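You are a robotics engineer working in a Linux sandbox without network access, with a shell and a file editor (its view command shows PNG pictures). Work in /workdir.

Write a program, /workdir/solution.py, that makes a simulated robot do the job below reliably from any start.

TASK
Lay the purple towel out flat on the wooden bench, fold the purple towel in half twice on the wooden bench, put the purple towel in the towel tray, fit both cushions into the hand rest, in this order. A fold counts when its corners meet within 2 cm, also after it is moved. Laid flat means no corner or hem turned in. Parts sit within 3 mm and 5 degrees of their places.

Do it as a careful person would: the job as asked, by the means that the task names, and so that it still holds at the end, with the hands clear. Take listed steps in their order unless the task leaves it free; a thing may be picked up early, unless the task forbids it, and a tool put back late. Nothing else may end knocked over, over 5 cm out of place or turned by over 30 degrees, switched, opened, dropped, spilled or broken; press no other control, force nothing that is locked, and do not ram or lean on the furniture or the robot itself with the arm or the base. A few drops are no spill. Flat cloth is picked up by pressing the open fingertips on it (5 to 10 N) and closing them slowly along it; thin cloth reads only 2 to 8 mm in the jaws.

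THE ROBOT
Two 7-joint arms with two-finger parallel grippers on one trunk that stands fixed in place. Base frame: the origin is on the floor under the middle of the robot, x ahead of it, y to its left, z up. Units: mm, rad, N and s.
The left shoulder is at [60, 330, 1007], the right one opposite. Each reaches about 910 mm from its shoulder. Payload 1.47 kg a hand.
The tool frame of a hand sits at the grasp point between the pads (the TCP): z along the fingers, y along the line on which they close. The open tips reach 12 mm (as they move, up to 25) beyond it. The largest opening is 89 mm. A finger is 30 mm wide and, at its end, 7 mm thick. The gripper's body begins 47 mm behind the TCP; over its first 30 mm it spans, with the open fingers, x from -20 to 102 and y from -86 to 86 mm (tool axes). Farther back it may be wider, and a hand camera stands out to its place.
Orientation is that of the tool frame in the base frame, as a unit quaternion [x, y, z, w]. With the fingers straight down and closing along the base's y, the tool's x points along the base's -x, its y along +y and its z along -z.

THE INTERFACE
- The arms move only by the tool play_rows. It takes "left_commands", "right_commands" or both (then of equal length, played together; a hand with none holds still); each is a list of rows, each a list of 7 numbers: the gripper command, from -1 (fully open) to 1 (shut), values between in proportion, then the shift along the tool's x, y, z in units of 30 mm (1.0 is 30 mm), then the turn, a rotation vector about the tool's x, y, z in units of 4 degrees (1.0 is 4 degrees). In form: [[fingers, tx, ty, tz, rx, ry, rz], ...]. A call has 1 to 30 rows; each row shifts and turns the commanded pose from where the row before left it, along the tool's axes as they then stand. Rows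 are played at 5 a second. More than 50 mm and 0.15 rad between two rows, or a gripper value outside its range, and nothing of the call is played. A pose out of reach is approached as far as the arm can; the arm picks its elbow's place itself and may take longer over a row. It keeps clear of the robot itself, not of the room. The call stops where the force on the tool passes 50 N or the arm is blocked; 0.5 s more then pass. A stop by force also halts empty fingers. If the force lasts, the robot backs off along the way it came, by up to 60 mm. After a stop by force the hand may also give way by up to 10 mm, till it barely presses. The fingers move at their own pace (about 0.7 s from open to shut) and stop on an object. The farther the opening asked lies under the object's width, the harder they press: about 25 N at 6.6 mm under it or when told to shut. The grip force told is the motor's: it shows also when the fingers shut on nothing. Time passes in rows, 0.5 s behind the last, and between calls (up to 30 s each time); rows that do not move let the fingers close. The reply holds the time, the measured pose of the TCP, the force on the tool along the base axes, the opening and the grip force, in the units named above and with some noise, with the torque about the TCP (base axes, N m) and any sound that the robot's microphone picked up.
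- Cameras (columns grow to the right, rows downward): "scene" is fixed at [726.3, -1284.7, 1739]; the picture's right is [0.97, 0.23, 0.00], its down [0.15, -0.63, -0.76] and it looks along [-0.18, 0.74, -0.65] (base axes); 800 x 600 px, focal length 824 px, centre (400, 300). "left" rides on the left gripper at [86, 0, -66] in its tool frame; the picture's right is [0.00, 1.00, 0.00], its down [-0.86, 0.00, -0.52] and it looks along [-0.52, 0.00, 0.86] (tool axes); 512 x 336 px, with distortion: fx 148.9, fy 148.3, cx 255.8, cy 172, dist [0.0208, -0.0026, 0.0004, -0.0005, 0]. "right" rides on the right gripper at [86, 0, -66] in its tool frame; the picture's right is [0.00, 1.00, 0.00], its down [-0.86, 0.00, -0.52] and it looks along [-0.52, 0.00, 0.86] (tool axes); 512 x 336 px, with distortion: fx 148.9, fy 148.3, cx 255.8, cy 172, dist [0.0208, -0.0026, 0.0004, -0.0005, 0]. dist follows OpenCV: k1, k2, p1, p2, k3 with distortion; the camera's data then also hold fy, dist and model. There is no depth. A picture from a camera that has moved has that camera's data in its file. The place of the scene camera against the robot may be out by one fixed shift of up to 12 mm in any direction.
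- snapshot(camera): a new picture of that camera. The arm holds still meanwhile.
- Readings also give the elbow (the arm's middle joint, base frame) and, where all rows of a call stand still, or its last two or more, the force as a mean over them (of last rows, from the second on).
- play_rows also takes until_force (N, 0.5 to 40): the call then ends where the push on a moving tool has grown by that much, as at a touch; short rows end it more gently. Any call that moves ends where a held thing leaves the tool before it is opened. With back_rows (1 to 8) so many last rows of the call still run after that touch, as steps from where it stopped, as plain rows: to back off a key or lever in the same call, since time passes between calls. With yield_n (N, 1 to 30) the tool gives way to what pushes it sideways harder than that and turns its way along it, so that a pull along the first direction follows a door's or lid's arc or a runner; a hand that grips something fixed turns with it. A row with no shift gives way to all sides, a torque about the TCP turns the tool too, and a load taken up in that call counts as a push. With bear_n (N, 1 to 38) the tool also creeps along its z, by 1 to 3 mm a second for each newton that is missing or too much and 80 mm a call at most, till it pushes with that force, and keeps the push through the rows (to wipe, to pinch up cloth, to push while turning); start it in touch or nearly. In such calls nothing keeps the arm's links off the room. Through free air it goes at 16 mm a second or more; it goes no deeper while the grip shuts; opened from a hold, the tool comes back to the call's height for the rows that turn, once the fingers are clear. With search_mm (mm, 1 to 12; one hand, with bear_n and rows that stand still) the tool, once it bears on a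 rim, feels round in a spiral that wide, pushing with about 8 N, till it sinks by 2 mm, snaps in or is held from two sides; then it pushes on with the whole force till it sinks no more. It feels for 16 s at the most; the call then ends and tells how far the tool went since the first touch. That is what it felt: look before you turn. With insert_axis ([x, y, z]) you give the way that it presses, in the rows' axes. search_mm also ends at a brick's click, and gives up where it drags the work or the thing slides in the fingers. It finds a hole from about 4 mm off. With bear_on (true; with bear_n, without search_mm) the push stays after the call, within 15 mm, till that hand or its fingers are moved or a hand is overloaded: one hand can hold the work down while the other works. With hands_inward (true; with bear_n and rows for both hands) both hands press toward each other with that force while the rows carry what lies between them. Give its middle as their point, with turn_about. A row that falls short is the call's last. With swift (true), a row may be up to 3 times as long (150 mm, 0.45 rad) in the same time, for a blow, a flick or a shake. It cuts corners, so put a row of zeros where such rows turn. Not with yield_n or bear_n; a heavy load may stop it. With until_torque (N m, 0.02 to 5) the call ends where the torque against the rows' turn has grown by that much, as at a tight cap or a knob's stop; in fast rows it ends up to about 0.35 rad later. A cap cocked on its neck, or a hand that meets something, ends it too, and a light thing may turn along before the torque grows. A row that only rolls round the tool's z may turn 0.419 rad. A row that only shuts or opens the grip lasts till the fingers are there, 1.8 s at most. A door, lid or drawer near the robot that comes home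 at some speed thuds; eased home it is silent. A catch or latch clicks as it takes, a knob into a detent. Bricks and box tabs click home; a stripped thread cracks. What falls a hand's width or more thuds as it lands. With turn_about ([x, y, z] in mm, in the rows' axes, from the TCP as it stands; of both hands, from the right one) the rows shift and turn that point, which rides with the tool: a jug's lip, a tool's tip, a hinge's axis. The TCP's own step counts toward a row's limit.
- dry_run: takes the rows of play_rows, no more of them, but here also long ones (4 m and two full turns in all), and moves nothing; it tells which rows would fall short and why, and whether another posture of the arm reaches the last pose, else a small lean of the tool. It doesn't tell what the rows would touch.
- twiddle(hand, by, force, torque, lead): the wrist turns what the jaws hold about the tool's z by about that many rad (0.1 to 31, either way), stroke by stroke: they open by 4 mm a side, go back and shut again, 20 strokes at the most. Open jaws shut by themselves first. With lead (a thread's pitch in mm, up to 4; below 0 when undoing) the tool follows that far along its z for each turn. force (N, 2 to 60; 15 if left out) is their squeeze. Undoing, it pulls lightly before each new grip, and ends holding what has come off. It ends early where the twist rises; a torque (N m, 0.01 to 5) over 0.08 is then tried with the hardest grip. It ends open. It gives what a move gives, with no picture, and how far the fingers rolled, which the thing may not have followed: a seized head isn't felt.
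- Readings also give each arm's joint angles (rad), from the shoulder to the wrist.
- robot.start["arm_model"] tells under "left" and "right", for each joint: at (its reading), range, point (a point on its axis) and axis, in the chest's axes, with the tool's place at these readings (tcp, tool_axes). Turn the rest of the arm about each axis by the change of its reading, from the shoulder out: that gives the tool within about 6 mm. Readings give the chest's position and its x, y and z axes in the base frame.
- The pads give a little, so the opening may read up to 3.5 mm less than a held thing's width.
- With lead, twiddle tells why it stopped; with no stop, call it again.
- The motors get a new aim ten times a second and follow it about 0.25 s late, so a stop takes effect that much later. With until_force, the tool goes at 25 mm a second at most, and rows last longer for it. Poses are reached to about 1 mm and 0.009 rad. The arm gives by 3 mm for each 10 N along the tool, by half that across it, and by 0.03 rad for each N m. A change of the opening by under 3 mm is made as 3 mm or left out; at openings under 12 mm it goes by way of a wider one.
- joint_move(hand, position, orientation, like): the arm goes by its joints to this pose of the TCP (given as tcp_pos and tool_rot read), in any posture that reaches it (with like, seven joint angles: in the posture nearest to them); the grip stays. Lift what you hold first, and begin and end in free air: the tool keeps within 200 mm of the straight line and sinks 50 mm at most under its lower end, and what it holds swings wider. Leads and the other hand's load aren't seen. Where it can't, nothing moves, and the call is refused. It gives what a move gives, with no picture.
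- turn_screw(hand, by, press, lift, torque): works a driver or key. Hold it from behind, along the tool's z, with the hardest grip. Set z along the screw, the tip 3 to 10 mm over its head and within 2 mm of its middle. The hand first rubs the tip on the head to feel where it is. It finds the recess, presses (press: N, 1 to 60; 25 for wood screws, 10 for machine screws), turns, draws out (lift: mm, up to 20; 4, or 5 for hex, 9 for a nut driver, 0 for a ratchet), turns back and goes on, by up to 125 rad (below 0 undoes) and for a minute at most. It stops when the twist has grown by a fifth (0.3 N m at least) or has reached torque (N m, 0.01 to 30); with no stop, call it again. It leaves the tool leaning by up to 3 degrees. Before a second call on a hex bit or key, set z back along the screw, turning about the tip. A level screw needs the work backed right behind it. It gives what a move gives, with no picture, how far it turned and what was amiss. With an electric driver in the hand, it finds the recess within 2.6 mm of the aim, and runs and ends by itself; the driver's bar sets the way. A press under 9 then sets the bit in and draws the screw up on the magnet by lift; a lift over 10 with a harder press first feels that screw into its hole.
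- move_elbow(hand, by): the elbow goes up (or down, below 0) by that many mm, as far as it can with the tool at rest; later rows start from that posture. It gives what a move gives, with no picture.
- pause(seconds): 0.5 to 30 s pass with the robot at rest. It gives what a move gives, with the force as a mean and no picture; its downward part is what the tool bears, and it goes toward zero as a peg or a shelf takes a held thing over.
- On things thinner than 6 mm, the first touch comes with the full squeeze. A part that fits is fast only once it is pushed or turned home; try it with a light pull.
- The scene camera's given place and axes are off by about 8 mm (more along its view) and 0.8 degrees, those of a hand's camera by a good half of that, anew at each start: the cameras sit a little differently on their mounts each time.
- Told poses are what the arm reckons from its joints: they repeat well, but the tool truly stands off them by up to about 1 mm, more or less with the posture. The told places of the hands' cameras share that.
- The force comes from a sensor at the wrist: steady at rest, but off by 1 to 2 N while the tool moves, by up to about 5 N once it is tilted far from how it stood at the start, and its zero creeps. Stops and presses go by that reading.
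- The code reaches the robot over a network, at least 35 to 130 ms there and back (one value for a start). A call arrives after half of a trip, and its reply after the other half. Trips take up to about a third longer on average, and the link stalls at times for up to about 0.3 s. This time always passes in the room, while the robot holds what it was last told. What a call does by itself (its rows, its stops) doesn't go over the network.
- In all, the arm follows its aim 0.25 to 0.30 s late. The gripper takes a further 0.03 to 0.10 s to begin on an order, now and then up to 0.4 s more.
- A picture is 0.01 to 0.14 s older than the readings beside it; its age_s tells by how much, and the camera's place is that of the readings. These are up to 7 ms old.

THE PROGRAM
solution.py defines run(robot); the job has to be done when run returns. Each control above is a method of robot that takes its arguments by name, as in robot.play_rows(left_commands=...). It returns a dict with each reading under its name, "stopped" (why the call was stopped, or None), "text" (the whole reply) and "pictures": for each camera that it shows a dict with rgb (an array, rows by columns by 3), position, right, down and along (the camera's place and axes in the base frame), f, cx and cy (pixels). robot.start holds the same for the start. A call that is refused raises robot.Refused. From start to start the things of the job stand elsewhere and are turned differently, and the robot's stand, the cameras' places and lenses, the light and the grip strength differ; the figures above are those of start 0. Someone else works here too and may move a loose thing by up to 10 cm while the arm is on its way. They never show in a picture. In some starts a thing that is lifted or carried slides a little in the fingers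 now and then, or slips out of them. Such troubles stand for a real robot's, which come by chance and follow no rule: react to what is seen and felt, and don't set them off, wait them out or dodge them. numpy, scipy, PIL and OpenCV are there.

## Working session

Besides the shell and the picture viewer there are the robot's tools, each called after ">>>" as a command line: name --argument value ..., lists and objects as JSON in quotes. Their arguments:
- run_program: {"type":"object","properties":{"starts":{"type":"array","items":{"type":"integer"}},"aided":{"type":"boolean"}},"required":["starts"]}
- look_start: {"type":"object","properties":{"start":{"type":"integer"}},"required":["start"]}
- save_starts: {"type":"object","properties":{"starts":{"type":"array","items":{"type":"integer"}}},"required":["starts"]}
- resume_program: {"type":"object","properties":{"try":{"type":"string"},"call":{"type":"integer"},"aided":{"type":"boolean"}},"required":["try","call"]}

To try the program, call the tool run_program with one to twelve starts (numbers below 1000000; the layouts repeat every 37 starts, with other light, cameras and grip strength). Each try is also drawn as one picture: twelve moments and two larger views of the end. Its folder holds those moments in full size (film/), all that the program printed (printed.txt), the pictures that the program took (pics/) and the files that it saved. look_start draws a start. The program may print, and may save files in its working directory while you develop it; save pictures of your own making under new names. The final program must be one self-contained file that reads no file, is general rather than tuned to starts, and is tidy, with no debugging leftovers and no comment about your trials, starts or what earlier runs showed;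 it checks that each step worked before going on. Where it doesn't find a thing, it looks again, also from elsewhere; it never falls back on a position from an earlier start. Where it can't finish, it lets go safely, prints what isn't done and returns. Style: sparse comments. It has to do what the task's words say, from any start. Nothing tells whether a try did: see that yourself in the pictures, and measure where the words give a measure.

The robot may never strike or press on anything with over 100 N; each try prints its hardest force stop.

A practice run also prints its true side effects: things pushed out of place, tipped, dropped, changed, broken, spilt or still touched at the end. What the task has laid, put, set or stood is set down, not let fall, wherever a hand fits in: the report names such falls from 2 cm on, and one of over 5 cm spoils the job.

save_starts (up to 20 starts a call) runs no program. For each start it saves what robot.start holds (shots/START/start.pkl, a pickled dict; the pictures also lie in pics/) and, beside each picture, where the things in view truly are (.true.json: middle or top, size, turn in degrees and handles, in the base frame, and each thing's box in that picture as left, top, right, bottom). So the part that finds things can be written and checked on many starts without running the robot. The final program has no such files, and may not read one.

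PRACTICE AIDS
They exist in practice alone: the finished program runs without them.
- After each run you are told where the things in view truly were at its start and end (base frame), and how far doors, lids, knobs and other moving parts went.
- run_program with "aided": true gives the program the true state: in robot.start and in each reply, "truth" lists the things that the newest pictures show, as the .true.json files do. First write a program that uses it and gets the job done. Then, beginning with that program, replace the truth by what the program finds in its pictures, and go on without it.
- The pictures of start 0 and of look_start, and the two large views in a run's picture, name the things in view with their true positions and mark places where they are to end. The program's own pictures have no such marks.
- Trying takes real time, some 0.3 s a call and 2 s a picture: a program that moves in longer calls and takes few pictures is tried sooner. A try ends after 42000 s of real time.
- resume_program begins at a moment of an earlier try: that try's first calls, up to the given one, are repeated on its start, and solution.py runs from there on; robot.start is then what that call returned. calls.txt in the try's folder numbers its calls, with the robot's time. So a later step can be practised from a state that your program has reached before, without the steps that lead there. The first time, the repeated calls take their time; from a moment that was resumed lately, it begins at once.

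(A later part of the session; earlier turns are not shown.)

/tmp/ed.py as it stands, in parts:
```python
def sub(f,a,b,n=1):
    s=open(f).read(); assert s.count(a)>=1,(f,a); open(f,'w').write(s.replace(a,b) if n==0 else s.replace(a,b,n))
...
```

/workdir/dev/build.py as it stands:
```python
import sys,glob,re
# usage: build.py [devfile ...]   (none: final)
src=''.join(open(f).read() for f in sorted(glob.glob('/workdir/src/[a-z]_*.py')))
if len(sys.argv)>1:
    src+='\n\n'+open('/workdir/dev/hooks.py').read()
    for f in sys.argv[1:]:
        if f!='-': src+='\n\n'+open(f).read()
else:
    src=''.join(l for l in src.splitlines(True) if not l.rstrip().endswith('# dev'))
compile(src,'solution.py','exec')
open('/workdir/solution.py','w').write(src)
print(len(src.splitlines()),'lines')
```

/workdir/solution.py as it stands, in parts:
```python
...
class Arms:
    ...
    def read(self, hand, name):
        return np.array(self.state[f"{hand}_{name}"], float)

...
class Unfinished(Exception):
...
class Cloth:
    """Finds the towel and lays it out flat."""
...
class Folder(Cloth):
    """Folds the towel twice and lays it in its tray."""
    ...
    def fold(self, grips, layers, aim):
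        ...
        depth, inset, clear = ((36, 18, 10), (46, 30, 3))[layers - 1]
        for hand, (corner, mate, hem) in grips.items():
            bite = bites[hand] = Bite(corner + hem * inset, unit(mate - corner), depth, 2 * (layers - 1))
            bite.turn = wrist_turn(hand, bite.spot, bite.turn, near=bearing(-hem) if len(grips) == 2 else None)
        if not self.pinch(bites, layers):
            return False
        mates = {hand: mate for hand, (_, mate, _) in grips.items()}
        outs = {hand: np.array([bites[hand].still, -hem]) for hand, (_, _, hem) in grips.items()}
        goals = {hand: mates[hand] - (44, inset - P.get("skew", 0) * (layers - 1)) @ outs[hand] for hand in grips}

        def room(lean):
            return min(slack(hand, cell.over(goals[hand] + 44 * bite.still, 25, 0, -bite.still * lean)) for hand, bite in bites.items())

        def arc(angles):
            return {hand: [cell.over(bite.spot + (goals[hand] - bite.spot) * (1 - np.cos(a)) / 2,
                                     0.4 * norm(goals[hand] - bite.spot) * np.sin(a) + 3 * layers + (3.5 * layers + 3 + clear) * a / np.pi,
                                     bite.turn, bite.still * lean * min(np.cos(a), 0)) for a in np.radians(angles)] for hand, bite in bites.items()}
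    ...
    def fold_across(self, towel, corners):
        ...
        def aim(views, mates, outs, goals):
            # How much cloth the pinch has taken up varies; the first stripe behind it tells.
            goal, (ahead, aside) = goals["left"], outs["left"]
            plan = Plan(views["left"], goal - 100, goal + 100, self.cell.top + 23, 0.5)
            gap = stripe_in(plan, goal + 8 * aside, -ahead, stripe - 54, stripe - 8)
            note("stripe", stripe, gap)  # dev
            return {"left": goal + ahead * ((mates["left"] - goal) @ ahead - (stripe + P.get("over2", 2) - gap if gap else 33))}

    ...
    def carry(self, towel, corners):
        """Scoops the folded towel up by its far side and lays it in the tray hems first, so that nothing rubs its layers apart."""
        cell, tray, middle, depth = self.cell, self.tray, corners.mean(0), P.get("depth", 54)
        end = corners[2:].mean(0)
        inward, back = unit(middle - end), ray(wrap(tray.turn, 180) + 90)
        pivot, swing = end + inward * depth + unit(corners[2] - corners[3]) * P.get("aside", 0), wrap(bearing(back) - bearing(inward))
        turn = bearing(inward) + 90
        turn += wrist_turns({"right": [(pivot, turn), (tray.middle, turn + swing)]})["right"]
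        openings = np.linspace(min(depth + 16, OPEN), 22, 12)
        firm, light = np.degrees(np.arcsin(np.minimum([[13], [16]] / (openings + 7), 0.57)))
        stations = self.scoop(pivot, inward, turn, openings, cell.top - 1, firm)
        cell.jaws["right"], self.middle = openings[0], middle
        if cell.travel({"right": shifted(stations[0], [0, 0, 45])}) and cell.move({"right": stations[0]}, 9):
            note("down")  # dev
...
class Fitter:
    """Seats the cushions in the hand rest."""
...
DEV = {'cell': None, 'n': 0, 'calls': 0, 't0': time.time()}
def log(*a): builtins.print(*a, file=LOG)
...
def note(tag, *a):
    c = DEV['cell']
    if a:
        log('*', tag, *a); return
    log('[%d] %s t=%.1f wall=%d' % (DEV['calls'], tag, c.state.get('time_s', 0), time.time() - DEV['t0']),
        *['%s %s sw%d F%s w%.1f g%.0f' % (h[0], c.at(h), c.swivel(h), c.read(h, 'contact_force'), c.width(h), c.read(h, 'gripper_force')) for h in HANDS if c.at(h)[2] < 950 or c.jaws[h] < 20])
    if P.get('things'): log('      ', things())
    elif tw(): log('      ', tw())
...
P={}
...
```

```bash
cd /workdir; cat dev/e19.py dev/e20.py dev/e16.py dev/hooks.py; grep -h "sides" runs/035_*/log.txt | head -60
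```

```text
_carry = Folder.carry
def trial(self, towel, corners):
    DEV['carry'] = 1; log('V', P['depth'], P['aside'], P['s'])
    try:
        return _carry(self, towel, corners)
    finally:
        DEV['carry'] = 0
Folder.carry = trial
_look = Cloth.look
def timed(self, *a):
    if self.cell.state['time_s'] > LIMIT and not DEV.get('carry'): raise Unfinished('time')
    return _look(self, *a)
Cloth.look = timed
Fitter.fit = lambda self: None
_run = run
def run(robot):
    n = ORDER.index(START)
    P.update(depth=(62, 71)[n % 2], aside=(30, 30, 10, 10)[n % 4], strict=1e9, s=(4, 7, 7)[n % 3], k=(5, -2, -2)[n % 3])
    log('place', P)
    try:
        _run(robot)
    except Exception:
        log(traceback.format_exc())
    note('end')
ORDER = [5, 8, 12, 13, 14, 19, 21, 23, 24, 30, 35, 36]; LIMIT = 270
class Stop(Exception): pass
_carry = Folder.carry
def trial(self, towel, corners):
    n = DEV['nc'] = DEV.get('nc', -1) + 1
    P.update(VAR[(ORDER.index(START) + n) % len(VAR)]); log('V', *VAR[(ORDER.index(START) + n) % len(VAR)].values(), n)
    DEV['carry'] = 1; cell = self.cell; tray = self.tray
    try:
        if n == CYCLES: return _carry(self, towel, corners)
        def stop(*a): log('* inside'); log('* check right 4 -'); raise Stop
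        self.tray = Box((490, cell.place[1] - 70), 89.99, TRAY[:2], 0); cell.locate = stop
        try: _carry(self, towel, corners)
        except Stop: pass
        del cell.locate; self.tray = tray
        return False
    finally:
        DEV['carry'] = 0
Folder.carry = trial
_look = Cloth.look
def timed(self, *a):
    if self.cell.state['time_s'] > LIMIT and not DEV.get('carry') or 'nc' in DEV and a[0] == 1: raise Unfinished('time')
    return _look(self, *a)
Cloth.look = timed
_locate = Cell.locate
def locate(self, f, name, height, hint=None):
    if height == 330 and DEV.get('nc', -1) < CYCLES - 1:
        return Box((450, -450), 0, TRAY[:2], 22), None
    return _locate(self, f, name, height, None if hint is not None and hint[0] == 450 else hint)
Cell.locate = locate
Fitter.fit = lambda self: None
_run = run
def run(robot):
    P.update(strict=1e9)
    log('place', P)
    try:
        _run(robot)
    except Exception:
        log(traceback.format_exc())
    note('end')
ORDER = [1, 2, 4, 7, 9, 11, 16, 18, 20, 22, 25, 29]; LIMIT = 340; CYCLES = 2
VAR = [dict(depth=71, aside=30), dict(depth=80, aside=30), dict(depth=71, aside=48), dict(depth=80, aside=10), dict(depth=71, aside=10), dict(depth=80, aside=48)]
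_carry = Folder.carry
def trial(self, towel, corners):
    DEV['carry'] = 1; DEV['order'] = None; DEV['nc'] = DEV.get('nc', 0) + 1
    P['depth'] = DEPTHS[(ORDER.index(START) + DEV['nc']) % len(DEPTHS)]
    log('V', P['depth'], P['aside'], P['over'], P['high'])
    try:
        done = _carry(self, towel, corners)
        note('last')
    finally:
        DEV['carry'] = 0
    if done and P['again'] and self.cell.state['time_s'] < LIMIT - 100:
        log('AGAIN'); raise Spoilt
    return done
Folder.carry = trial
_look = Cloth.look
def timed(self, *a):
    if self.cell.state['time_s'] > LIMIT and not DEV.get('carry'): raise Unfinished('time')
    return _look(self, *a)
Cloth.look = timed
_fit = Fitter.fit
def fit(self):
    P['things'] = 1; _fit(self); log('FITTED')
Fitter.fit = fit
_run = run
def run(robot):
    n = ORDER.index(START)
    P.update(aside=30, over=10, high=55, skew=6, strict=1e9, again=n % 3 != 0, askew=(0, 90)[n // 2 % 2])
    log('place', P)
    try:
        _run(robot)
    except Exception:
        log(traceback.format_exc())
    note('end')
ORDER = [0, 3, 6, 10, 15, 17, 26, 27, 28, 31, 32, 33]; LIMIT = 400; DEPTHS = (62, 71)
import pickle, time, builtins, traceback
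LOG = open('log.txt', 'a', buffering=1)
np.set_printoptions(precision=1, suppress=True, linewidth=220, legacy='1.25')
DEV = {'cell': None, 'n': 0, 'calls': 0, 't0': time.time()}
def log(*a): builtins.print(*a, file=LOG)
def thing(name):
    return [o for o in DEV.get('truth') or [] if o['name'] == name]
def tw():
    t = thing('purple towel')
    return 'T %s open %.2f top %d' % (np.array(t[0]['own_corners']).astype(int).tolist(), t[0]['lies_open'], t[0]['top_z']) if t else ''
def note(tag, *a):
    c = DEV['cell']
    if a:
        log('*', tag, *a); return
    log('[%d] %s t=%.1f wall=%d' % (DEV['calls'], tag, c.state.get('time_s', 0), time.time() - DEV['t0']),
        *['%s %s sw%d F%s w%.1f g%.0f' % (h[0], c.at(h), c.swivel(h), c.read(h, 'contact_force'), c.width(h), c.read(h, 'gripper_force')) for h in HANDS if c.at(h)[2] < 950 or c.jaws[h] < 20])
    if P.get('things'): log('      ', things())
    elif tw(): log('      ', tw())
def things():
    R = thing('hand rest')
    if R: DEV['rest'] = R[0]
    R = DEV.get('rest')
    if not R: return 'Q'
    c = np.array(R['centre'][:2])
    return 'Q rest %s %s t%s ' % (R['centre'], R['yaw'], R['tilt']) + ' '.join('c%s %s t%s rel%s' % (o['centre'], o['yaw'], o['tilt'], turned(np.array(o['centre'][:2]) - c, -R['yaw'])) for o in thing('cushion'))
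def keep_pic(name):
    DEV['k'] = DEV.get('k', 0) + 1
    keep('p%02d_%s' % (DEV['k'], name), (DEV['pic'], DEV.get('truth'), DEV['mount']))
def keep(name, obj):
    pickle.dump(obj, open(name + '.pkl', 'wb'))
def note_towel(t):
    DEV['n'] += 1
    keep('v%02d' % DEV['n'], (DEV['pic'], DEV.get('truth'), DEV['mount']))
    log('[%d] look v%02d area %.2f' % (DEV['calls'], DEV['n'], t.area / 112000), [(tp.point.astype(int).tolist(), round(float(tp.grade), 2)) for tp in t.tips])
    if tw(): log('      ', tw())
class Spy:
    def __init__(s, robot):
        s._r = robot; s.start = robot.start; s.Refused = robot.Refused
        DEV['truth'] = robot.start.get('truth')
    def __getattr__(s, name):
        f = getattr(s._r, name)
        def call(**k):
            r = f(**k); DEV['calls'] += 1
            if r.get('truth'): DEV['truth'] = r['truth']
            if r.get('left_elbow') is not None and r['left_elbow'][1] > 345 and DEV['calls'] > 2: log('   TXT[%d] elbow' % DEV['calls'], np.array(r['left_elbow']), np.array(r['left_tcp_pos']), np.degrees(r['left_joint angles']))
            if name == 'snapshot':
                DEV['pic'] = r['pictures'][k['camera']]
                DEV['mount'] = DEV['cell'].mount.get(k['camera']) if DEV['cell'] else None
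            else:
                extra = [l[:200] for l in r['text'].split('\n') if l and not l.startswith(('time_s', 'left_', 'right_', 'chest', 'left joints', 'right joints', 'hardest press', 'stops so far'))]
                extra = [e if 'as much as was asked' not in e else 'touch' for e in extra]
                extra = [e for e in extra if name != 'move_elbow' or 'out of reach' not in e]
                if extra: log('   TXT[%d]' % DEV['calls'], extra)
            return r
        return call
_init = Cell.__init__
def _cell_init(self, robot):
    DEV['cell'] = self
    resumed = robot.start.get('time_s', 1) != 0
    if resumed:
        first = pickle.load(open('/workdir/shots/%d/start.pkl' % START, 'rb'))
        robot.start['pictures'] = first['pictures']; robot.start['arm_model'] = first['arm_model']
        if not robot.start.get('truth'): robot.start['truth'] = robot.snapshot(camera='scene').get('truth')
    _init(self, Spy(robot))
    if resumed:
        self.jaws = {h: (self.width(h) if self.width(h) > 12 else 0) for h in HANDS}
        self.jaws = {h: (OPEN if w > 86 else w) for h, w in self.jaws.items()}
    log('mount', self.mount)
    keep('mount', self.mount)
Cell.__init__ = _cell_init
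def shot(cam, name):
    r = DEV['cell'].robot.snapshot(camera=cam)
    keep(name, (r['pictures'][cam], DEV.get('truth'), DEV['cell'].mount.get(cam)))

def corners(): return np.array(thing('purple towel')[0]['own_corners'])
import os
START=int(os.getcwd().split('start')[-1].split('_')[0])
P={}

def crn(tag=''):
    shot('scene', 'tmp'); C = corners().astype(float); D = norm(C[:, None, :2] - C[:, :2])
    log('R', tag, 'spread %.0f rel %s z %s' % (D.max(), (C - C[C[:, 2].argmin()])[:, :2].astype(int).tolist(), (C[:, 2] - 740).astype(int).tolist()), 'at', C.mean(0)[:2])
def snap(cam, name):
    from PIL import Image
    r = DEV['cell'].robot.snapshot(camera=cam); DEV['s'] = DEV.get('s', 0) + 1
    Image.fromarray(r['pictures'][cam]['rgb']).save('s%02d_%s.png' % (DEV['s'], name))
def close_up(hands, tag, layers):
    if sys._getframe(1).f_code.co_name == 'fold' or sys._getframe(2).f_code.co_name == 'fold':
        for h in hands:
            DEV['cell'].picture(h); DEV['c'] = DEV.get('c', 0) + 1
            keep('c%02d_%s%d%s' % (DEV['c'], tag, layers, h[0]), (DEV['pic'], DEV.get('truth'), DEV['mount'], DEV['cell'].at(h)))
import sys
* sides [213.3 175.8 159.8  99.2] 23.2 0.27
* sides [407.8  21.2 355.8 269.5] inf 0.58
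* sides [392.7 285.9 311.7 281.7] 17.5 0.92
* sides [403.  281.1 397.4 275. ] 5.2 1.02
* sides [409.9 139.4 410.  141. ] 7.6 1.04
* sides [199.1 143.7 197.6 140.5] 7.1 0.98
* sides [199.3 141.5 182.3 146.1] 6.8 0.93
* sides [135.8 174.3 204.4 156.2] 30.6 0.29
* sides [308.9  56.8 389.8 114.3] inf 0.5
* sides [464.8 205.  339.4  62. ] inf 0.67
* sides [403.2 209.  406.2 285. ] 11.8 0.86
* sides [402.6 278.2 401.1 278.3] 5.4 1.02
* sides [402.4 142.7 398.8 136.6] 6.4 1.03
* sides [199.8 144.5 195.6 147.3] 7.2 1.01
* sides [194.  136.7 160.1 153.1] 9.0 0.88
* sides [139.9 169.4 211.3 149.4] 17.9 0.29
* sides [405.5  81.1 241.6 273.5] 48.3 0.57
* sides [279.8 346.3 283.5 400.7] 15.6 0.99
* sides [402.4 281.9 393.7 276.8] 3.7 1.02
* sides [403.2 135.4 406.8 141.4] 5.3 1.03
* sides [206.6 136.9 196.8 145.6] 5.1 0.99
* sides [208.2 142.  182.6 142.3] 7.8 0.93
* sides [179.6 158.  182.6 129.5] 19.5 0.27
* sides [370.3  25.2 349.6 220.9] inf 0.46
* sides [382.2 296.5 263.9 281.5] 27.0 0.87
* sides [403.1 283.3 401.8 276.2] 6.0 1.03
* sides [406.8 142.2 413.  141.6] 4.9 1.05
* sides [203.2 141.7 196.5 141.6] 5.8 0.99
* sides [203.7 141.  174.2 142.8] 6.9 0.89
* sides [242.3 158.7 155.1  95.7] 28.2 0.29
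* sides [388.4  82.6 339.4  36. ] inf 0.58
* sides [281.5 325.4 284.3 395.8] 13.0 0.95
* sides [411.8 261.5 396.7 240.8] 9.9 0.95
* sides [400.1 278.3 400.  273.5] 7.2 1.02
* sides [405.9 141.6 407.4 141.6] 5.8 1.02
* sides [204.6 139.8 195.9 141.5] 5.3 1.0
* sides [202.7 138.7 185.4 143.3] 6.2 0.93
* sides [175.6 150.4 206.9  72.3] 28.5 0.26
* sides [365.7   7.7 374.1 228.2] inf 0.49
* sides [403.3 275.4 395.6 279.9] 9.5 1.01
* sides [402.3 280.1 392.8 273. ] 4.3 1.0
* sides [406.2 140.1 407.5 142. ] 4.7 1.03
* sides [201.1 140.5 196.3 140.6] 6.7 0.98
* sides [188.2 137.8 155.  145.8] 8.0 0.85
* sides [147.2 165.5 192.7 122.7] 23.0 0.27
* sides [413.6  56.  401.4  35.1] inf 0.58
* sides [279.7 348.1 281.9 396.5] 15.8 0.98
* sides [402.2 278.1 399.5 274.2] 5.3 1.02
* sides [404.3 135.4 405.7 137.8] 3.7 1.02
* sides [204.4 138.  194.7 143.5] 4.7 0.99
* sides [209.2 141.4 181.1 143.5] 7.9 0.94
* sides [124.1 166.2 167.8 167.1] 46.1 0.3
* sides [306.4 313.4 281.1 128.9] 18.9 0.59
* sides [279.2 326.1 286.8 396.4] 13.6 0.95
* sides [405.3 280.2 399.  266.1] 7.1 1.0
* sides [404.3 274.4 401.  279.2] 6.6 1.02
* sides [406.2 139.  402.  142.2] 6.4 1.03
* sides [208.1 141.  196.7 143. ] 5.2 1.02
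* sides [201.  144.3 184.5 148.3] 8.0 0.94
* sides [265.7 158.  161.   91.8] 32.0 0.3
```

```bash
cd /workdir; cat /tmp/ed.py; cat dev/ca.py; cat dev/cb.py; cat /tmp/v8.py; python3 dev/ca.py 035
```

```text
def sub(f,a,b,n=1):
    s=open(f).read(); assert s.count(a)>=1,(f,a); open(f,'w').write(s.replace(a,b) if n==0 else s.replace(a,b,n))
def between(f,a,b,new):
    s=open(f).read(); i=s.index(a); j=s.index(b,i) if b else len(s); open(f,'w').write(s[:i]+new+s[j:])
g='src/g_cloth.py'; h='src/h_fold.py'; ct='src/c_towel.py'; ce='src/f_cell.py'; ar='src/d_arms.py'; cu='src/i_cushions.py'
import sys,glob,re,ast,numpy as np
def ray(a): return np.array([np.cos(np.radians(a)),np.sin(np.radians(a))])
rows=[]
for r in sys.argv[1:]:
  for f in sorted(glob.glob('/workdir/runs/%s_start*/log.txt'%r),key=lambda f:int(f.split('start')[1].split('/')[0])):
    L=open(f).read().split('\n'); s=f.split('start')[1].split('/')[0]
    def T(i):
        return np.array(ast.literal_eval(re.search(r'T (\[\[.*\]\])',L[i]).group(1)),float)
    for i,l in enumerate(L):
        if not l.startswith('V '): continue
        j=max(k for k in range(i) if ' T [[' in L[k]); C=T(j)
        a=int(np.argmin(C[:,2])); o=[a,3-a,(3-a)^1,a^1]
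        def show(C,ang):
            B=np.array([ray(ang),ray(ang-90)]); D=np.linalg.norm(C[:,None,:2]-C[:,:2],axis=-1).max()
            return '%2.0f '%D+' '.join('%3.0f,%3.0f'%tuple(B@(C[k,:2]-C[o[0],:2])) for k in o[1:])
        out=['%2s %-14s'%(s,l[2:]),show(C,-90)]; w=[]; t0=None
        for k in range(i+1,len(L)):
            m=re.match(r'\[\d+\] (\w+) .* r \[([^\]]*)\].* w([\d.]+)',L[k])
            if L[k].startswith('* check'): out.append(re.sub(r' +',' ',L[k][15:])); break
            if not m or ' T [[' not in L[k+1]: continue
            t=float(m.group(2).split()[3]); t0=t if t0 is None else t0
            if m.group(1) in('shut','turned','over'): w.append(m.group(3))
            if m.group(1) in ('shut','released') or (m.group(1)=='gate' and 'g' in sys.argv[0]): out.append(show(T(k+1),-90+(t-t0+0)))
        print(' | '.join(out),' '.join(w))
import sys,glob,re,ast,numpy as np
np.set_printoptions(precision=1,suppress=True,linewidth=200)
def ray(a): return np.array([np.cos(np.radians(a)),np.sin(np.radians(a))])
S={}; OVER=10 if int(sys.argv[2])<32 else 0
for r in sys.argv[2:]:
  for f in sorted(glob.glob('/workdir/runs/%s_start*/log.txt'%r)):
    L=open(f).read().split('\n')
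    T=lambda i: np.array(ast.literal_eval(re.search(r'T (\[\[.*\]\])',L[i]).group(1)),float)
    for i,l in enumerate(L):
        if not l.startswith('V '): continue
        j=max(k for k in range(i) if ' T [[' in L[k]); C=T(j)
        a=int(np.argmin(C[:,2])); o=[a,3-a,(3-a)^1,a^1]; t0=None; key=' '.join(l.split()[int(k)] for k in sys.argv[1].split(',')) if sys.argv[1]!='-' else ''
        def add(tag,C,ang,w=0):
            B=np.array([ray(ang),ray(ang-90)]); Q=C[o,:2]@B.T
            S.setdefault((key,tag),[]).append([*(Q[1]-Q[0]),*(Q[2]-Q[1]),*(Q[3]-Q[2]),w])
        add('0',C,-90)
        for k in range(i+1,len(L)):
            m=re.match(r'\[\d+\] (\w+) .* r \[([^\]]*)\].* w([\d.]+)',L[k])
            if L[k].startswith(('* inside','V ')): break
            if not m or ' T [[' not in L[k+1]: continue
            t=float(m.group(2).split()[3]); t0=t if t0 is None else t0
            add(m.group(1),T(k+1),-90+(t-t0+(OVER if abs(t-t0)>45 else 0)),float(m.group(3)))
print('2-1, 3-2, 4-3 (u,v), width')
for k in sorted(S,key=lambda k:k[0]): print('%-6s %-9s'%k,len(S[k]),np.mean(S[k],0),np.std(S[k],0))
exec(open('/workdir/dev/d.py').read())
np.set_printoptions(precision=0,legacy='1.25'); import re
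R={}
for r in sys.argv[1:]:
  for f in sorted(glob.glob('/workdir/runs/%s*/k*.pkl'%r)):
    p,t,m,corner,outs=load(f); v=View(p,m); layers=int(f[-6]); C=np.array(thing(t,'purple towel')[0]['own_corners'],float)
    S=C[np.argsort(norm(C[:,:2]-corner))[:layers]]; S=S[np.argsort(S[:,2])]; Q=S[:,:2]@outs.T
    R.setdefault(f[-6:-4],[]).append(re.sub(r'\[ +','[',re.sub(r' +',' ','%s %s %s'%(f.split('start')[1].split('/')[0],Q.max(0)-Q[-1],stagger_in(v,740+5*layers,corner,outs))).replace('.','')).ljust(20))
for k,L in R.items():
    print(k)
    for i in range(0,len(L),7): print('  ',*L[i:i+7])
 1 71 30 0        | 11  10, -1   7,  8   4, -3 | 12  10, -2   7, 10   1,  1 | 22   9,-10   8,  9  -4,  8 |  - 15.2 14.1 14.1
 2 80 30 0        | 16   7,  5  10, 13   1,  8 | 16   7,  5   9, 13  -2,  9 | 16   4,  0   8, 14  -5, 12 |  - 14.9 14.3 14.3
 4 71 48 0        | 17   8,  0  16,  6   4, -4 | 19   7,  0  16,  6   1, -5 | 17   4, -4  13,  6  -2, -3 |  - 16.4 15.6 15.2
 7 80 10 0        | 14  -1,  1  12,  1  -2, -0 | 17  -1,  1  13,  3  -4,  4 | 19   3, -2  19, -1   3,  0 |  - 16.7 15.6 15.6
 7 71 10 1        | 19   3, -2  19, -2   3,  0 | 19   4, -1  19, -1   2,  1 | 25  -4, 14  10, 16 -11, 23 |  - 15.2 14.7 14.7
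 9 71 10 0        | 13   6, -2  13,  1   3, -8 | 14   7, -2  14,  1   3, -6 | 18   8, -7  15,  2  -3,  1 |  - 16.0 15.5 14.4
11 80 48 0        | 14  -1,  4  12,  4  -0, 11 | 15  -1,  3  12,  4  -3,  5 | 16  -2,  2  13,  7  -2, 13 |  - 16.4 16.0 16.0
16 71 30 0        | 15  -0,  2  15,  2   4, -1 | 14   0,  1  14, -0   2, -1 | 17  -3, 11   9, 13  -7, 15 |  - 17.2 16.8 16.4
18 80 30 0        | 13   6, -1  10,  5   0, -4 | 15   7, -0  11,  6  -3,  1 | 16   7, -2  12,  4  -4,  3 |  - 16.8 15.6 15.6
20 71 48 0        | 10   7,  0   7,  6   0, -1 | 10   7, -1   7,  6  -0, -1 | 12   1, -2   3,  8  -8,  6 |  - 14.8 14.0 14.0
22 80 10 0        | 12   5,  2  11,  4   3,  5 | 12   5,  1  11,  4  -0,  6 | 20   9, -4  20, -3   4,  1 |  - 17.2 15.8 15.8
25 71 10 0        | 19   6,  0  18,  6  -0,  1 | 19   6,  0  18,  7  -0,  6 | 27   4, -3   8, 19  -6, 22 |  - 15.1 14.9 14.9
29 80 48 0        | 12   3,  3  10,  3   1, -5 | 16   4,  2  11,  3  -3, -5 | 18   3,  2  10,  4  -8,  3 |  - 18.8 17.2 17.2
```

```bash
cd /workdir; cat src/d_arms.py src/i_cushions.py
```

```text
def pose(point, turn, lean=(0, 0)):
    """TCP, bearing of the camera side, and the fingers' lean from straight down (degrees toward x and y)."""
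    return np.r_[point, turn, lean].astype(float)


def frame(at):
    lean = Rotation.from_rotvec([at[5], -at[4], 0], degrees=True)
    return (lean * Rotation.from_euler("xz", [180, at[3]], degrees=True)).as_matrix()


def shifted(at, by):
    return at + np.r_[by, np.zeros(6 - len(by))]


def tip_length(opening):
    return float(np.interp(opening, [0, 20, 40, 60, 89], [24.4, 25, 24, 20.9, 12.1]))


def heading(hand, point):
    return bearing(np.asarray(point)[:2] - SHOULDER[hand][:2])


def wrist_turn(hand, point, turn, period=180, near=None):
    """The equivalent turn that is nearest to the middle of the wrist's range."""
    near = heading(hand, point) if near is None else near
    return near + wrap(turn - near, period)


def hand_gap(p, t, q, u):
    """How far apart two hands stay, seen from above, at these points and turns."""
    discs, radii = np.array([[0, 0], [78, 0], [0, 35], [0, -35]]), np.array([48, 36, 30, 30])
    return (norm((p + turned(discs, t))[:, None] - q - turned(discs, u)) - radii - radii[:, None]).min()


def wrist_turns(grips):
    """Half turns to add to each hand's (point, turn) stations, to spare the wrists and keep the hands apart."""
    def strain(extra):
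        ways = [[(np.asarray(p), t + e) for p, t in way] for way, e in zip(grips.values(), extra)]
        rolls = [[abs(t - heading(hand, p)) for p, t in way] for hand, way in zip(grips, ways)]
        cost = sum(max(roll) + 10 * max(max(roll) - 125, 0) + 100 * max(roll[0] - 160, 0) for roll in rolls)
        return cost + sum(30 * max(40 - hand_gap(*a, *b), 0) for a, b in (zip(*ways) if len(ways) == 2 else ()))
    return dict(zip(grips, min(product(range(-540, 541, 180), repeat=len(grips)), key=strain)))


def wrist(hand, at):
    """The wrist's place, seen from the shoulder."""
    return at[:3] - 247 * frame(at)[:, 2] - SHOULDER[hand]


def slack(hand, at):
    """How much of the arm's length is left at this pose."""
    axis, reach = frame(at)[:, 2], wrist(hand, at)
    along = reach @ axis
    return 630 - np.hypot(along, norm(reach - along * axis) - 76)


def twist(hand, angles):
    """How far the upper arm is turned from its best set, which keeps the left elbow off the wall; a tenth of a wrist roll goes into it."""
    return angles[2] - 0.1 * angles[6] - (0.3 if hand == "left" else 0)


def elbow_room(left, right):
    """How far apart the arms stay, seen from above, with the hands at these spots."""
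    lines = [np.linspace(SHOULDER[hand][:2], spot, 40) for hand, spot in zip(HANDS, (left, right))]
    return norm(lines[0][:, None] - lines[1]).min()


class Arms:
    def __init__(self, robot):
        self.robot = robot
        self.state = robot.start
        self.model = robot.start["arm_model"]
        self.jaws = {hand: OPEN for hand in HANDS}

    def read(self, hand, name):
        return np.array(self.state[f"{hand}_{name}"], float)

    def at(self, hand):
        point = self.read(hand, "tcp_pos")
        axes = Rotation.from_quat(self.read(hand, "tool_rot")).as_matrix()
        lean = unit(axes[:2, 2]) * np.degrees(np.arccos(np.clip(-axes[2, 2], -1, 1)))
        upright = Rotation.from_rotvec([-lean[1], lean[0], 0], degrees=True).as_matrix() @ axes
        roll = np.degrees(self.read(hand, "joint angles")[6]) * (1 if hand == "left" else -1)
        return pose(point, wrist_turn(hand, point, bearing(upright[:, 0]), 360, heading(hand, point) + roll), lean)

    def swivel(self, hand):
        """Degrees by which the elbow has swung out of the arm's upright plane."""
        axis = unit(wrist(hand, self.at(hand)))
        side = unit(np.cross(axis, [0, 0, 1]))
        elbow = self.read(hand, "elbow") - SHOULDER[hand]
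        return abs(bearing([elbow @ np.cross(side, axis), elbow @ side]))

    def posture(self, hand, at):
        """Joint angles for a pose with the elbow on top."""
        model = {key: np.array(value) for key, value in self.model[hand].items()}

        def misfit(angles):
            point, axes = model["tcp"], model["tool_axes"].T
            turns = Rotation.from_rotvec(model["axis"] * (angles - model["at"])[:, None]).as_matrix()
            for turn, pivot in zip(turns[::-1], model["point"][::-1]):
                point, axes = turn @ (point - pivot) + pivot, turn @ axes
            return np.r_[point + (0, 0, SHOULDER[hand][2]) - at[:3], 300 * (axes - frame(at)).ravel(), 50 * twist(hand, angles)]

        side, way = 1 if hand == "left" else -1, heading(hand, at)
        return least_squares(misfit, np.radians([-side * way, 15, 0, 100, 0, 70, side * (at[3] - way)])).x

    def raise_elbow(self, hand):
        """Brings the elbow back on top; for free air only."""
        if self.swivel(hand) > 28 or not -0.14 < twist(hand, self.read(hand, "joint angles")) < 0.3:
            note("raise", hand, round(self.swivel(hand)), round(twist(hand, self.read(hand, "joint angles")), 2))  # dev
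            try:
                self.state = self.robot.joint_move(
                    hand=hand, position=self.read(hand, "tcp_pos").tolist(),
                    orientation=self.read(hand, "tool_rot").tolist(), like=self.posture(hand, self.at(hand)).tolist())
            except self.robot.Refused:
                self.state = self.robot.move_elbow(hand=hand, by=250)
                note("refused", hand)  # dev

    def play(self, rows, **options):
        self.state = self.robot.play_rows(**{f"{hand}_commands": rows[hand] for hand in rows}, **options)
        return not self.state["stopped"]

    def row(self, hand, start=None, end=None):
        step = np.zeros(6)
        if start is not None:
            axes = frame(start)
            step[:3] = axes.T @ (end[:3] - start[:3]) / 30
            step[3:] = Rotation.from_matrix(axes.T @ frame(end)).as_rotvec(degrees=True) / 4
        return [float(np.clip(1 - 2 * self.jaws[hand] / OPEN, -1, 1))] + step.tolist()

    def move(self, ways, step=45, **options):
        """Takes the hands together through their poses; False if something stopped them."""
        ways = {hand: np.vstack([self.at(hand), way]) for hand, way in ways.items()}
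        legs = np.abs(np.diff(list(ways.values()), axis=1))
        cost = np.maximum(norm(legs[..., :3]) / step, (legs[..., 3] + norm(legs[..., 4:])) / 7.5).max(0)
        clock = np.r_[0, np.cumsum(np.maximum(np.ceil(cost), 1))]
        ticks = np.arange(clock[-1] + 1)
        ways = {hand: np.stack([np.interp(ticks, clock, c) for c in way.T], -1) for hand, way in ways.items()}
        first = 0
        while first < len(ticks) - 1:
            low = [hand for hand in ways if self.swivel(hand) > 35]
            for hand in low:
                note("swivel", hand, self.swivel(hand), self.at(hand))  # dev
                self.state = self.robot.move_elbow(hand=hand, by=250)
            count = 5 if any(self.swivel(hand) > 35 for hand in low) else 30
            parts = {hand: way[first:first + count + 1] for hand, way in ways.items()}
            if not self.play({h: [self.row(h, a, b) for a, b in zip(p, p[1:])] for h, p in parts.items()}, **options):
                return False
            first += count
        return True

    def trace(self, ways, openings):
        """One row for each pose, with its own opening."""
        rows = {hand: [] for hand in ways}
        for hand, way in ways.items():
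            for start, end, self.jaws[hand] in zip([self.at(hand), *way], way, openings):
                rows[hand].append(self.row(hand, start, end))
        return self.play(rows)

    def shift(self, hands, by, step=45, **options):
        return self.move({hand: shifted(self.at(hand), by) for hand in hands}, step, **options)

    def grip(self, hands, *openings, **options):
        rows = {hand: [] for hand in hands}
        for opening in openings:
            for hand in hands:
                self.jaws[hand] = opening
                rows[hand].append(self.row(hand))
        return self.play(rows, **options)

    def sweep(self, still, start, end, **options):
        """Opens or shuts the jaws step by step, while the finger on the given side stays where it is."""
        stages = np.linspace(max(start, 4), max(end, 4), 5)
        rows = {}
        for hand, side in still.items():
            at = self.at(hand)
            axis = frame(at)[:, 1]
            step = shifted(at, axis * np.sign(axis[:2] @ side) * (stages[0] - stages[1]) / 2)
            rows[hand] = []
            for k, opening in enumerate([start, *stages[1:-1], end]):
                self.jaws[hand] = opening
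                rows[hand].append(self.row(hand, at, step) if k < 4 else self.row(hand))
        return self.play(rows, **options)

    def width(self, hand):
        return float(self.read(hand, "gripper_width"))


SEAT = REST[2] - 8.5
CARRY = SEAT + CUSHION[2] + 14


class Grip:
    """A way to move a level cushion between two places: held across or lengthwise, the fingers leaning along their pads."""

    def __init__(self, top, places, lengthwise, lean, sides):
        self.top, self.places, self.lengthwise, self.lean, self.sides = top, list(places), lengthwise, lean, sides
        self.width = CUSHION[1 - lengthwise] - 4
        self.opening = min(self.width + 17, OPEN)
        self.offset = np.zeros(2)

    def pose(self, end, base=None, above=0.0):
        """The hand's pose at the first or the second place, with the cushion's base this high over the bench."""
        box = self.places[end]
        base = box.height - PAD_LEVEL if base is None else base
        turn = wrist_turn("right", box.middle, box.turn + 90 * self.lengthwise + self.sides[end], 360)
        level = self.top + base + above + 16 + 9 * np.sin(np.radians(self.lean)) + self.offset[1]
        at = pose(raised(box.middle - ray(turn) * self.offset[0], level), turn, ray(turn) * self.lean)
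        return shifted(at, -frame(at)[:, 2] * tip_length(self.width))

    def cost(self, others):
        half, tip = self.opening / 2, tip_length(self.opening)
        hull = [(x * wide, half + out, tip - back) for wide, out, back in ((15, 7, 0), (9, 14, 18), (9, 24, 48)) for x in (-1, 1)]
        hull = np.array(hull + [(-20, half + 42, -47), (20, half + 42, -47), (102, 25, -47), (-42, 40, -77)])
        hull = np.vstack([hull, hull * (1, -1, 1)])
        cost = self.lean + 15 * self.lengthwise
        for end, place in enumerate(self.places):
            at, high = self.pose(end), self.pose(end, CARRY)
            points = at[:3] + hull @ frame(at).T
            for box in others:
                if box is not place and box.height > place.height - 10:
                    cost += 5 * np.maximum(5 - box.gap(points[:, :2]), 0) @ (points[:, 2] < self.top + box.height + 10)
            twist = abs(high[3] - heading("right", high))
            cost += 40 * max(3 - slack("right", high), 0) + 0.03 * twist + 3 * max(twist - 125, 0)
        return cost


class Fitter:
    """Seats the cushions in the hand rest."""

    def __init__(self, cell, tray):
        self.cell, self.tray = cell, tray
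        self.rest = self.home = None
        self.seated = []

    def lying(self, view):
        """The cushions on top of the rest."""
        found = cushions_in(view, self.cell.top, SEAT)
        return [cushion_at(view, self.cell.top, box) for box in found if self.rest.gap(box.middle) < 5]

    def loose(self, view):
        """All that shows of cushions on the bench, and those of them that show whole."""
        cell, spots = self.cell, [self.rest.middle - (110, 0)] + OVERVIEWS
        while True:
            eye, shrink = view.place[:2], 1 - SEAT / (view.place[2] - cell.top - PAD_LEVEL)
            found = [box for box in cushions_in(view, cell.top, 0) if self.rest.gap(eye + (box.middle - eye) * shrink) > 5]
            whole = [box for box in found if (np.abs(box.size - CUSHION[:2] - 3) < 11).all()]
            keep_pic("loose")  # dev
            if whole:
                return found, whole
            if not spots:
                raise Unfinished("no cushion is in sight that lies pad up")
            view = cell.look("right", spots.pop(0), 300)

    def take(self, cushions, goal, others):
        """Picks up the cushion that is easiest to bring to the goal; gives the grip, or None if it is not in the hand."""
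        cell = self.cell
        ways = product(cushions, (0, 1), range(0, 46, 5), product((0, 180), repeat=2))
        grip = min((Grip(cell.top, (box, goal), *way) for box, *way in ways), key=lambda grip: grip.cost(others))
        note("grip", grip.lengthwise, grip.lean, grip.sides, round(grip.cost(others)))  # dev
        cell.jaws["right"] = OPEN
        cell.travel({"right": grip.pose(0, above=75)})
        seen = cushion_at(cell.picture("right"), cell.top, grip.places[0])
        keep_pic("hover")  # dev
        note("seen", seen.middle, round(seen.turn, 1), round(seen.fit, 2), grip.places[0].own(seen.middle))  # dev
        if seen.fit < 0.5:
            return None
        grip.places[0], cell.jaws["right"] = seen, grip.opening
        if cell.move({"right": grip.pose(0, above=45)}, 8) and cell.move({"right": grip.pose(0)}, until_force=8):
            cell.grip(["right"], grip.width - 12)
        note("closed")  # dev
        if self.holds(grip):
            # Leaning fingers push the cushion ahead a little as they shut.
            grip.offset = np.array([grip.lean / 20 + 0.7 * grip.lengthwise, self.height(grip, 0)])
            cell.move({"right": grip.pose(0, CARRY)}, 25)
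            return grip
        self.release(grip)

    def holds(self, grip):
        return -9 < self.cell.width("right") - grip.width < 3

    def release(self, grip):
        self.cell.grip(["right"], grip.width + 7)
        self.cell.shift(["right"], [0, 0, 30], 10)
        note("released")  # dev

    def lower(self, grip, end):
        """Carries the cushion over one of its places and down till it touches; gives how high it then is over that place."""
        cell = self.cell
        cell.move({"right": [grip.pose(end, CARRY), grip.pose(end, above=24)]}, 25)
        note("above")  # dev
        if self.holds(grip):
            cell.move({"right": grip.pose(end, above=-9)}, 3, until_force=4)
        note("touch", round(self.height(grip, end), 1))  # dev
        note("touch")  # dev
        return self.height(grip, end)

    def height(self, grip, end):
        return self.cell.at("right")[2] - grip.pose(end)[2]

    def insert(self, grip):
        """Lowers the cushion into its pocket, feeling for it if it meets the rim; if that fails, takes it back."""
        cell = self.cell
        if 3.5 < self.lower(grip, 1) < 20 and self.holds(grip):
            down = frame(cell.at("right")).T @ (0, 0, -1)
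            cell.grip(["right"], *[cell.jaws["right"]] * 3, bear_n=9, search_mm=6, insert_axis=down.tolist())
            note("search", round(self.height(grip, 1), 1))  # dev
            note("search")  # dev
        if not -6 < self.height(grip, 1) < 5.5 and self.holds(grip):
            cell.move({"right": grip.pose(1, CARRY)}, 25)
            self.lower(grip, 0)
        self.release(grip)

    def sits(self, cushion, pockets):
        """Presses a cushion home with the shut fingers and feels from its height whether it is in."""
        if any(norm(cushion.middle - place) < 6 for place in self.seated):
            return True
        if all(norm(cushion.middle - pocket.middle) > 14 for pocket in pockets):
            return False
        cell, way = self.cell, heading("right", cushion.middle)
        for lean in range(0, 46, 5):
            edge = 15 * ray(-lean) * (lean > 0)
            home = cell.over(cushion.middle + ray(way) * edge[0], SEAT + CUSHION[2] - edge[1], way, ray(way) * lean)
            if slack("right", shifted(home, [0, 0, 30])) > 3:
                break
        cell.jaws["right"] = 0
        cell.travel({"right": shifted(home, [0, 0, 25])})
        cell.move({"right": shifted(home, [0, 0, -12])}, 3, until_force=10)
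        proud = cell.at("right")[2] - home[2] + 0.3 * cell.read("right", "contact_force")[2]
        note("proud", round(proud, 1), lean)  # dev
        note("pressed")  # dev
        cell.shift(["right"], [0, 0, 30], 15)
        if -8 < proud < 3:
            self.seated.append(cushion.middle)
        return -8 < proud < 3

    def fit(self):
        cell = self.cell
        for _ in range(P.get("rounds", 12)):
            rest, view = cell.locate(rest_in, "hand rest", REST[2] + 170, self.rest and self.rest.middle)
            self.rest = rest
            pockets = [Box(rest.middle + side * POCKET_STEP * ray(rest.turn), rest.turn, POCKET, SEAT + PAD_LEVEL) for side in (-1, 1)]
            lying = self.lying(view)
            note("pockets", rest.middle, round(rest.turn, 1), round(rest.fit, 2), [(rest.own(f.middle), round(wrap(f.turn - rest.turn, 180), 1), round(f.fit, 2)) for f in lying])  # dev
            keep_pic("rest")  # dev
            others = lying + [self.tray, Box(rest.middle, rest.turn, REST[:2] + (0, 8), REST[2])]
            astray = [cushion for cushion in lying if not self.sits(cushion, pockets)]
            if astray:
                grip = self.take(astray, self.home, others)
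                if grip:
                    self.lower(grip, 1)
                    self.release(grip)
            elif len(lying) == 2:
                return
            else:
                free = [pocket for pocket in pockets if all(pocket.gap(cushion.middle) > 0 for cushion in lying)]
                found, whole = self.loose(view)
                grip = self.take(whole, max(free, key=lambda pocket: norm(pocket.middle - SHOULDER["right"][:2])), others + found)
                if grip:
                    self.home = grip.places[0]
                    self.insert(grip)
        raise Unfinished("a cushion would not go in")
```

```bash
cd /workdir; cat > /tmp/e.py <<'EOF'
exec(open('/tmp/ed.py').read())
sub(h,'P.get("depth", 54)','P.get("depth", 80)')
sub(h,'P.get("aside", 0)','P.get("aside", 38)')
sub(h,'P.get("over2", 2)','P.get("over2", 4)')
sub(h,'P.get("skew", 0)','P.get("skew", -1)')
EOF
python3 /tmp/e.py
cat > dev/e21.py <<'EOF'
_carry = Folder.carry
def trial(self, towel, corners):
    DEV['carry'] = 1; log('V', P.get('depth'), P.get('aside'))
    try:
        return _carry(self, towel, corners)
    finally:
        DEV['carry'] = 0
Folder.carry = trial
_look = Cloth.look
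def timed(self, *a):
    if self.cell.state['time_s'] > LIMIT and not DEV.get('carry'): raise Unfinished('time')
    return _look(self, *a)
Cloth.look = timed
_fit = Fitter.fit
def fit(self):
    P['things'] = 1; _fit(self); log('FITTED')
Fitter.fit = fit
_run = run
def run(robot):
    log('place', P)
    try:
        _run(robot)
    except Exception:
        log(traceback.format_exc())
    note('end')
LIMIT = 700
EOF
python3 dev/build.py dev/e21.py; python3 -c "import ast;ast.parse(open('solution.py').read())"
```

```text
1522 lines
```

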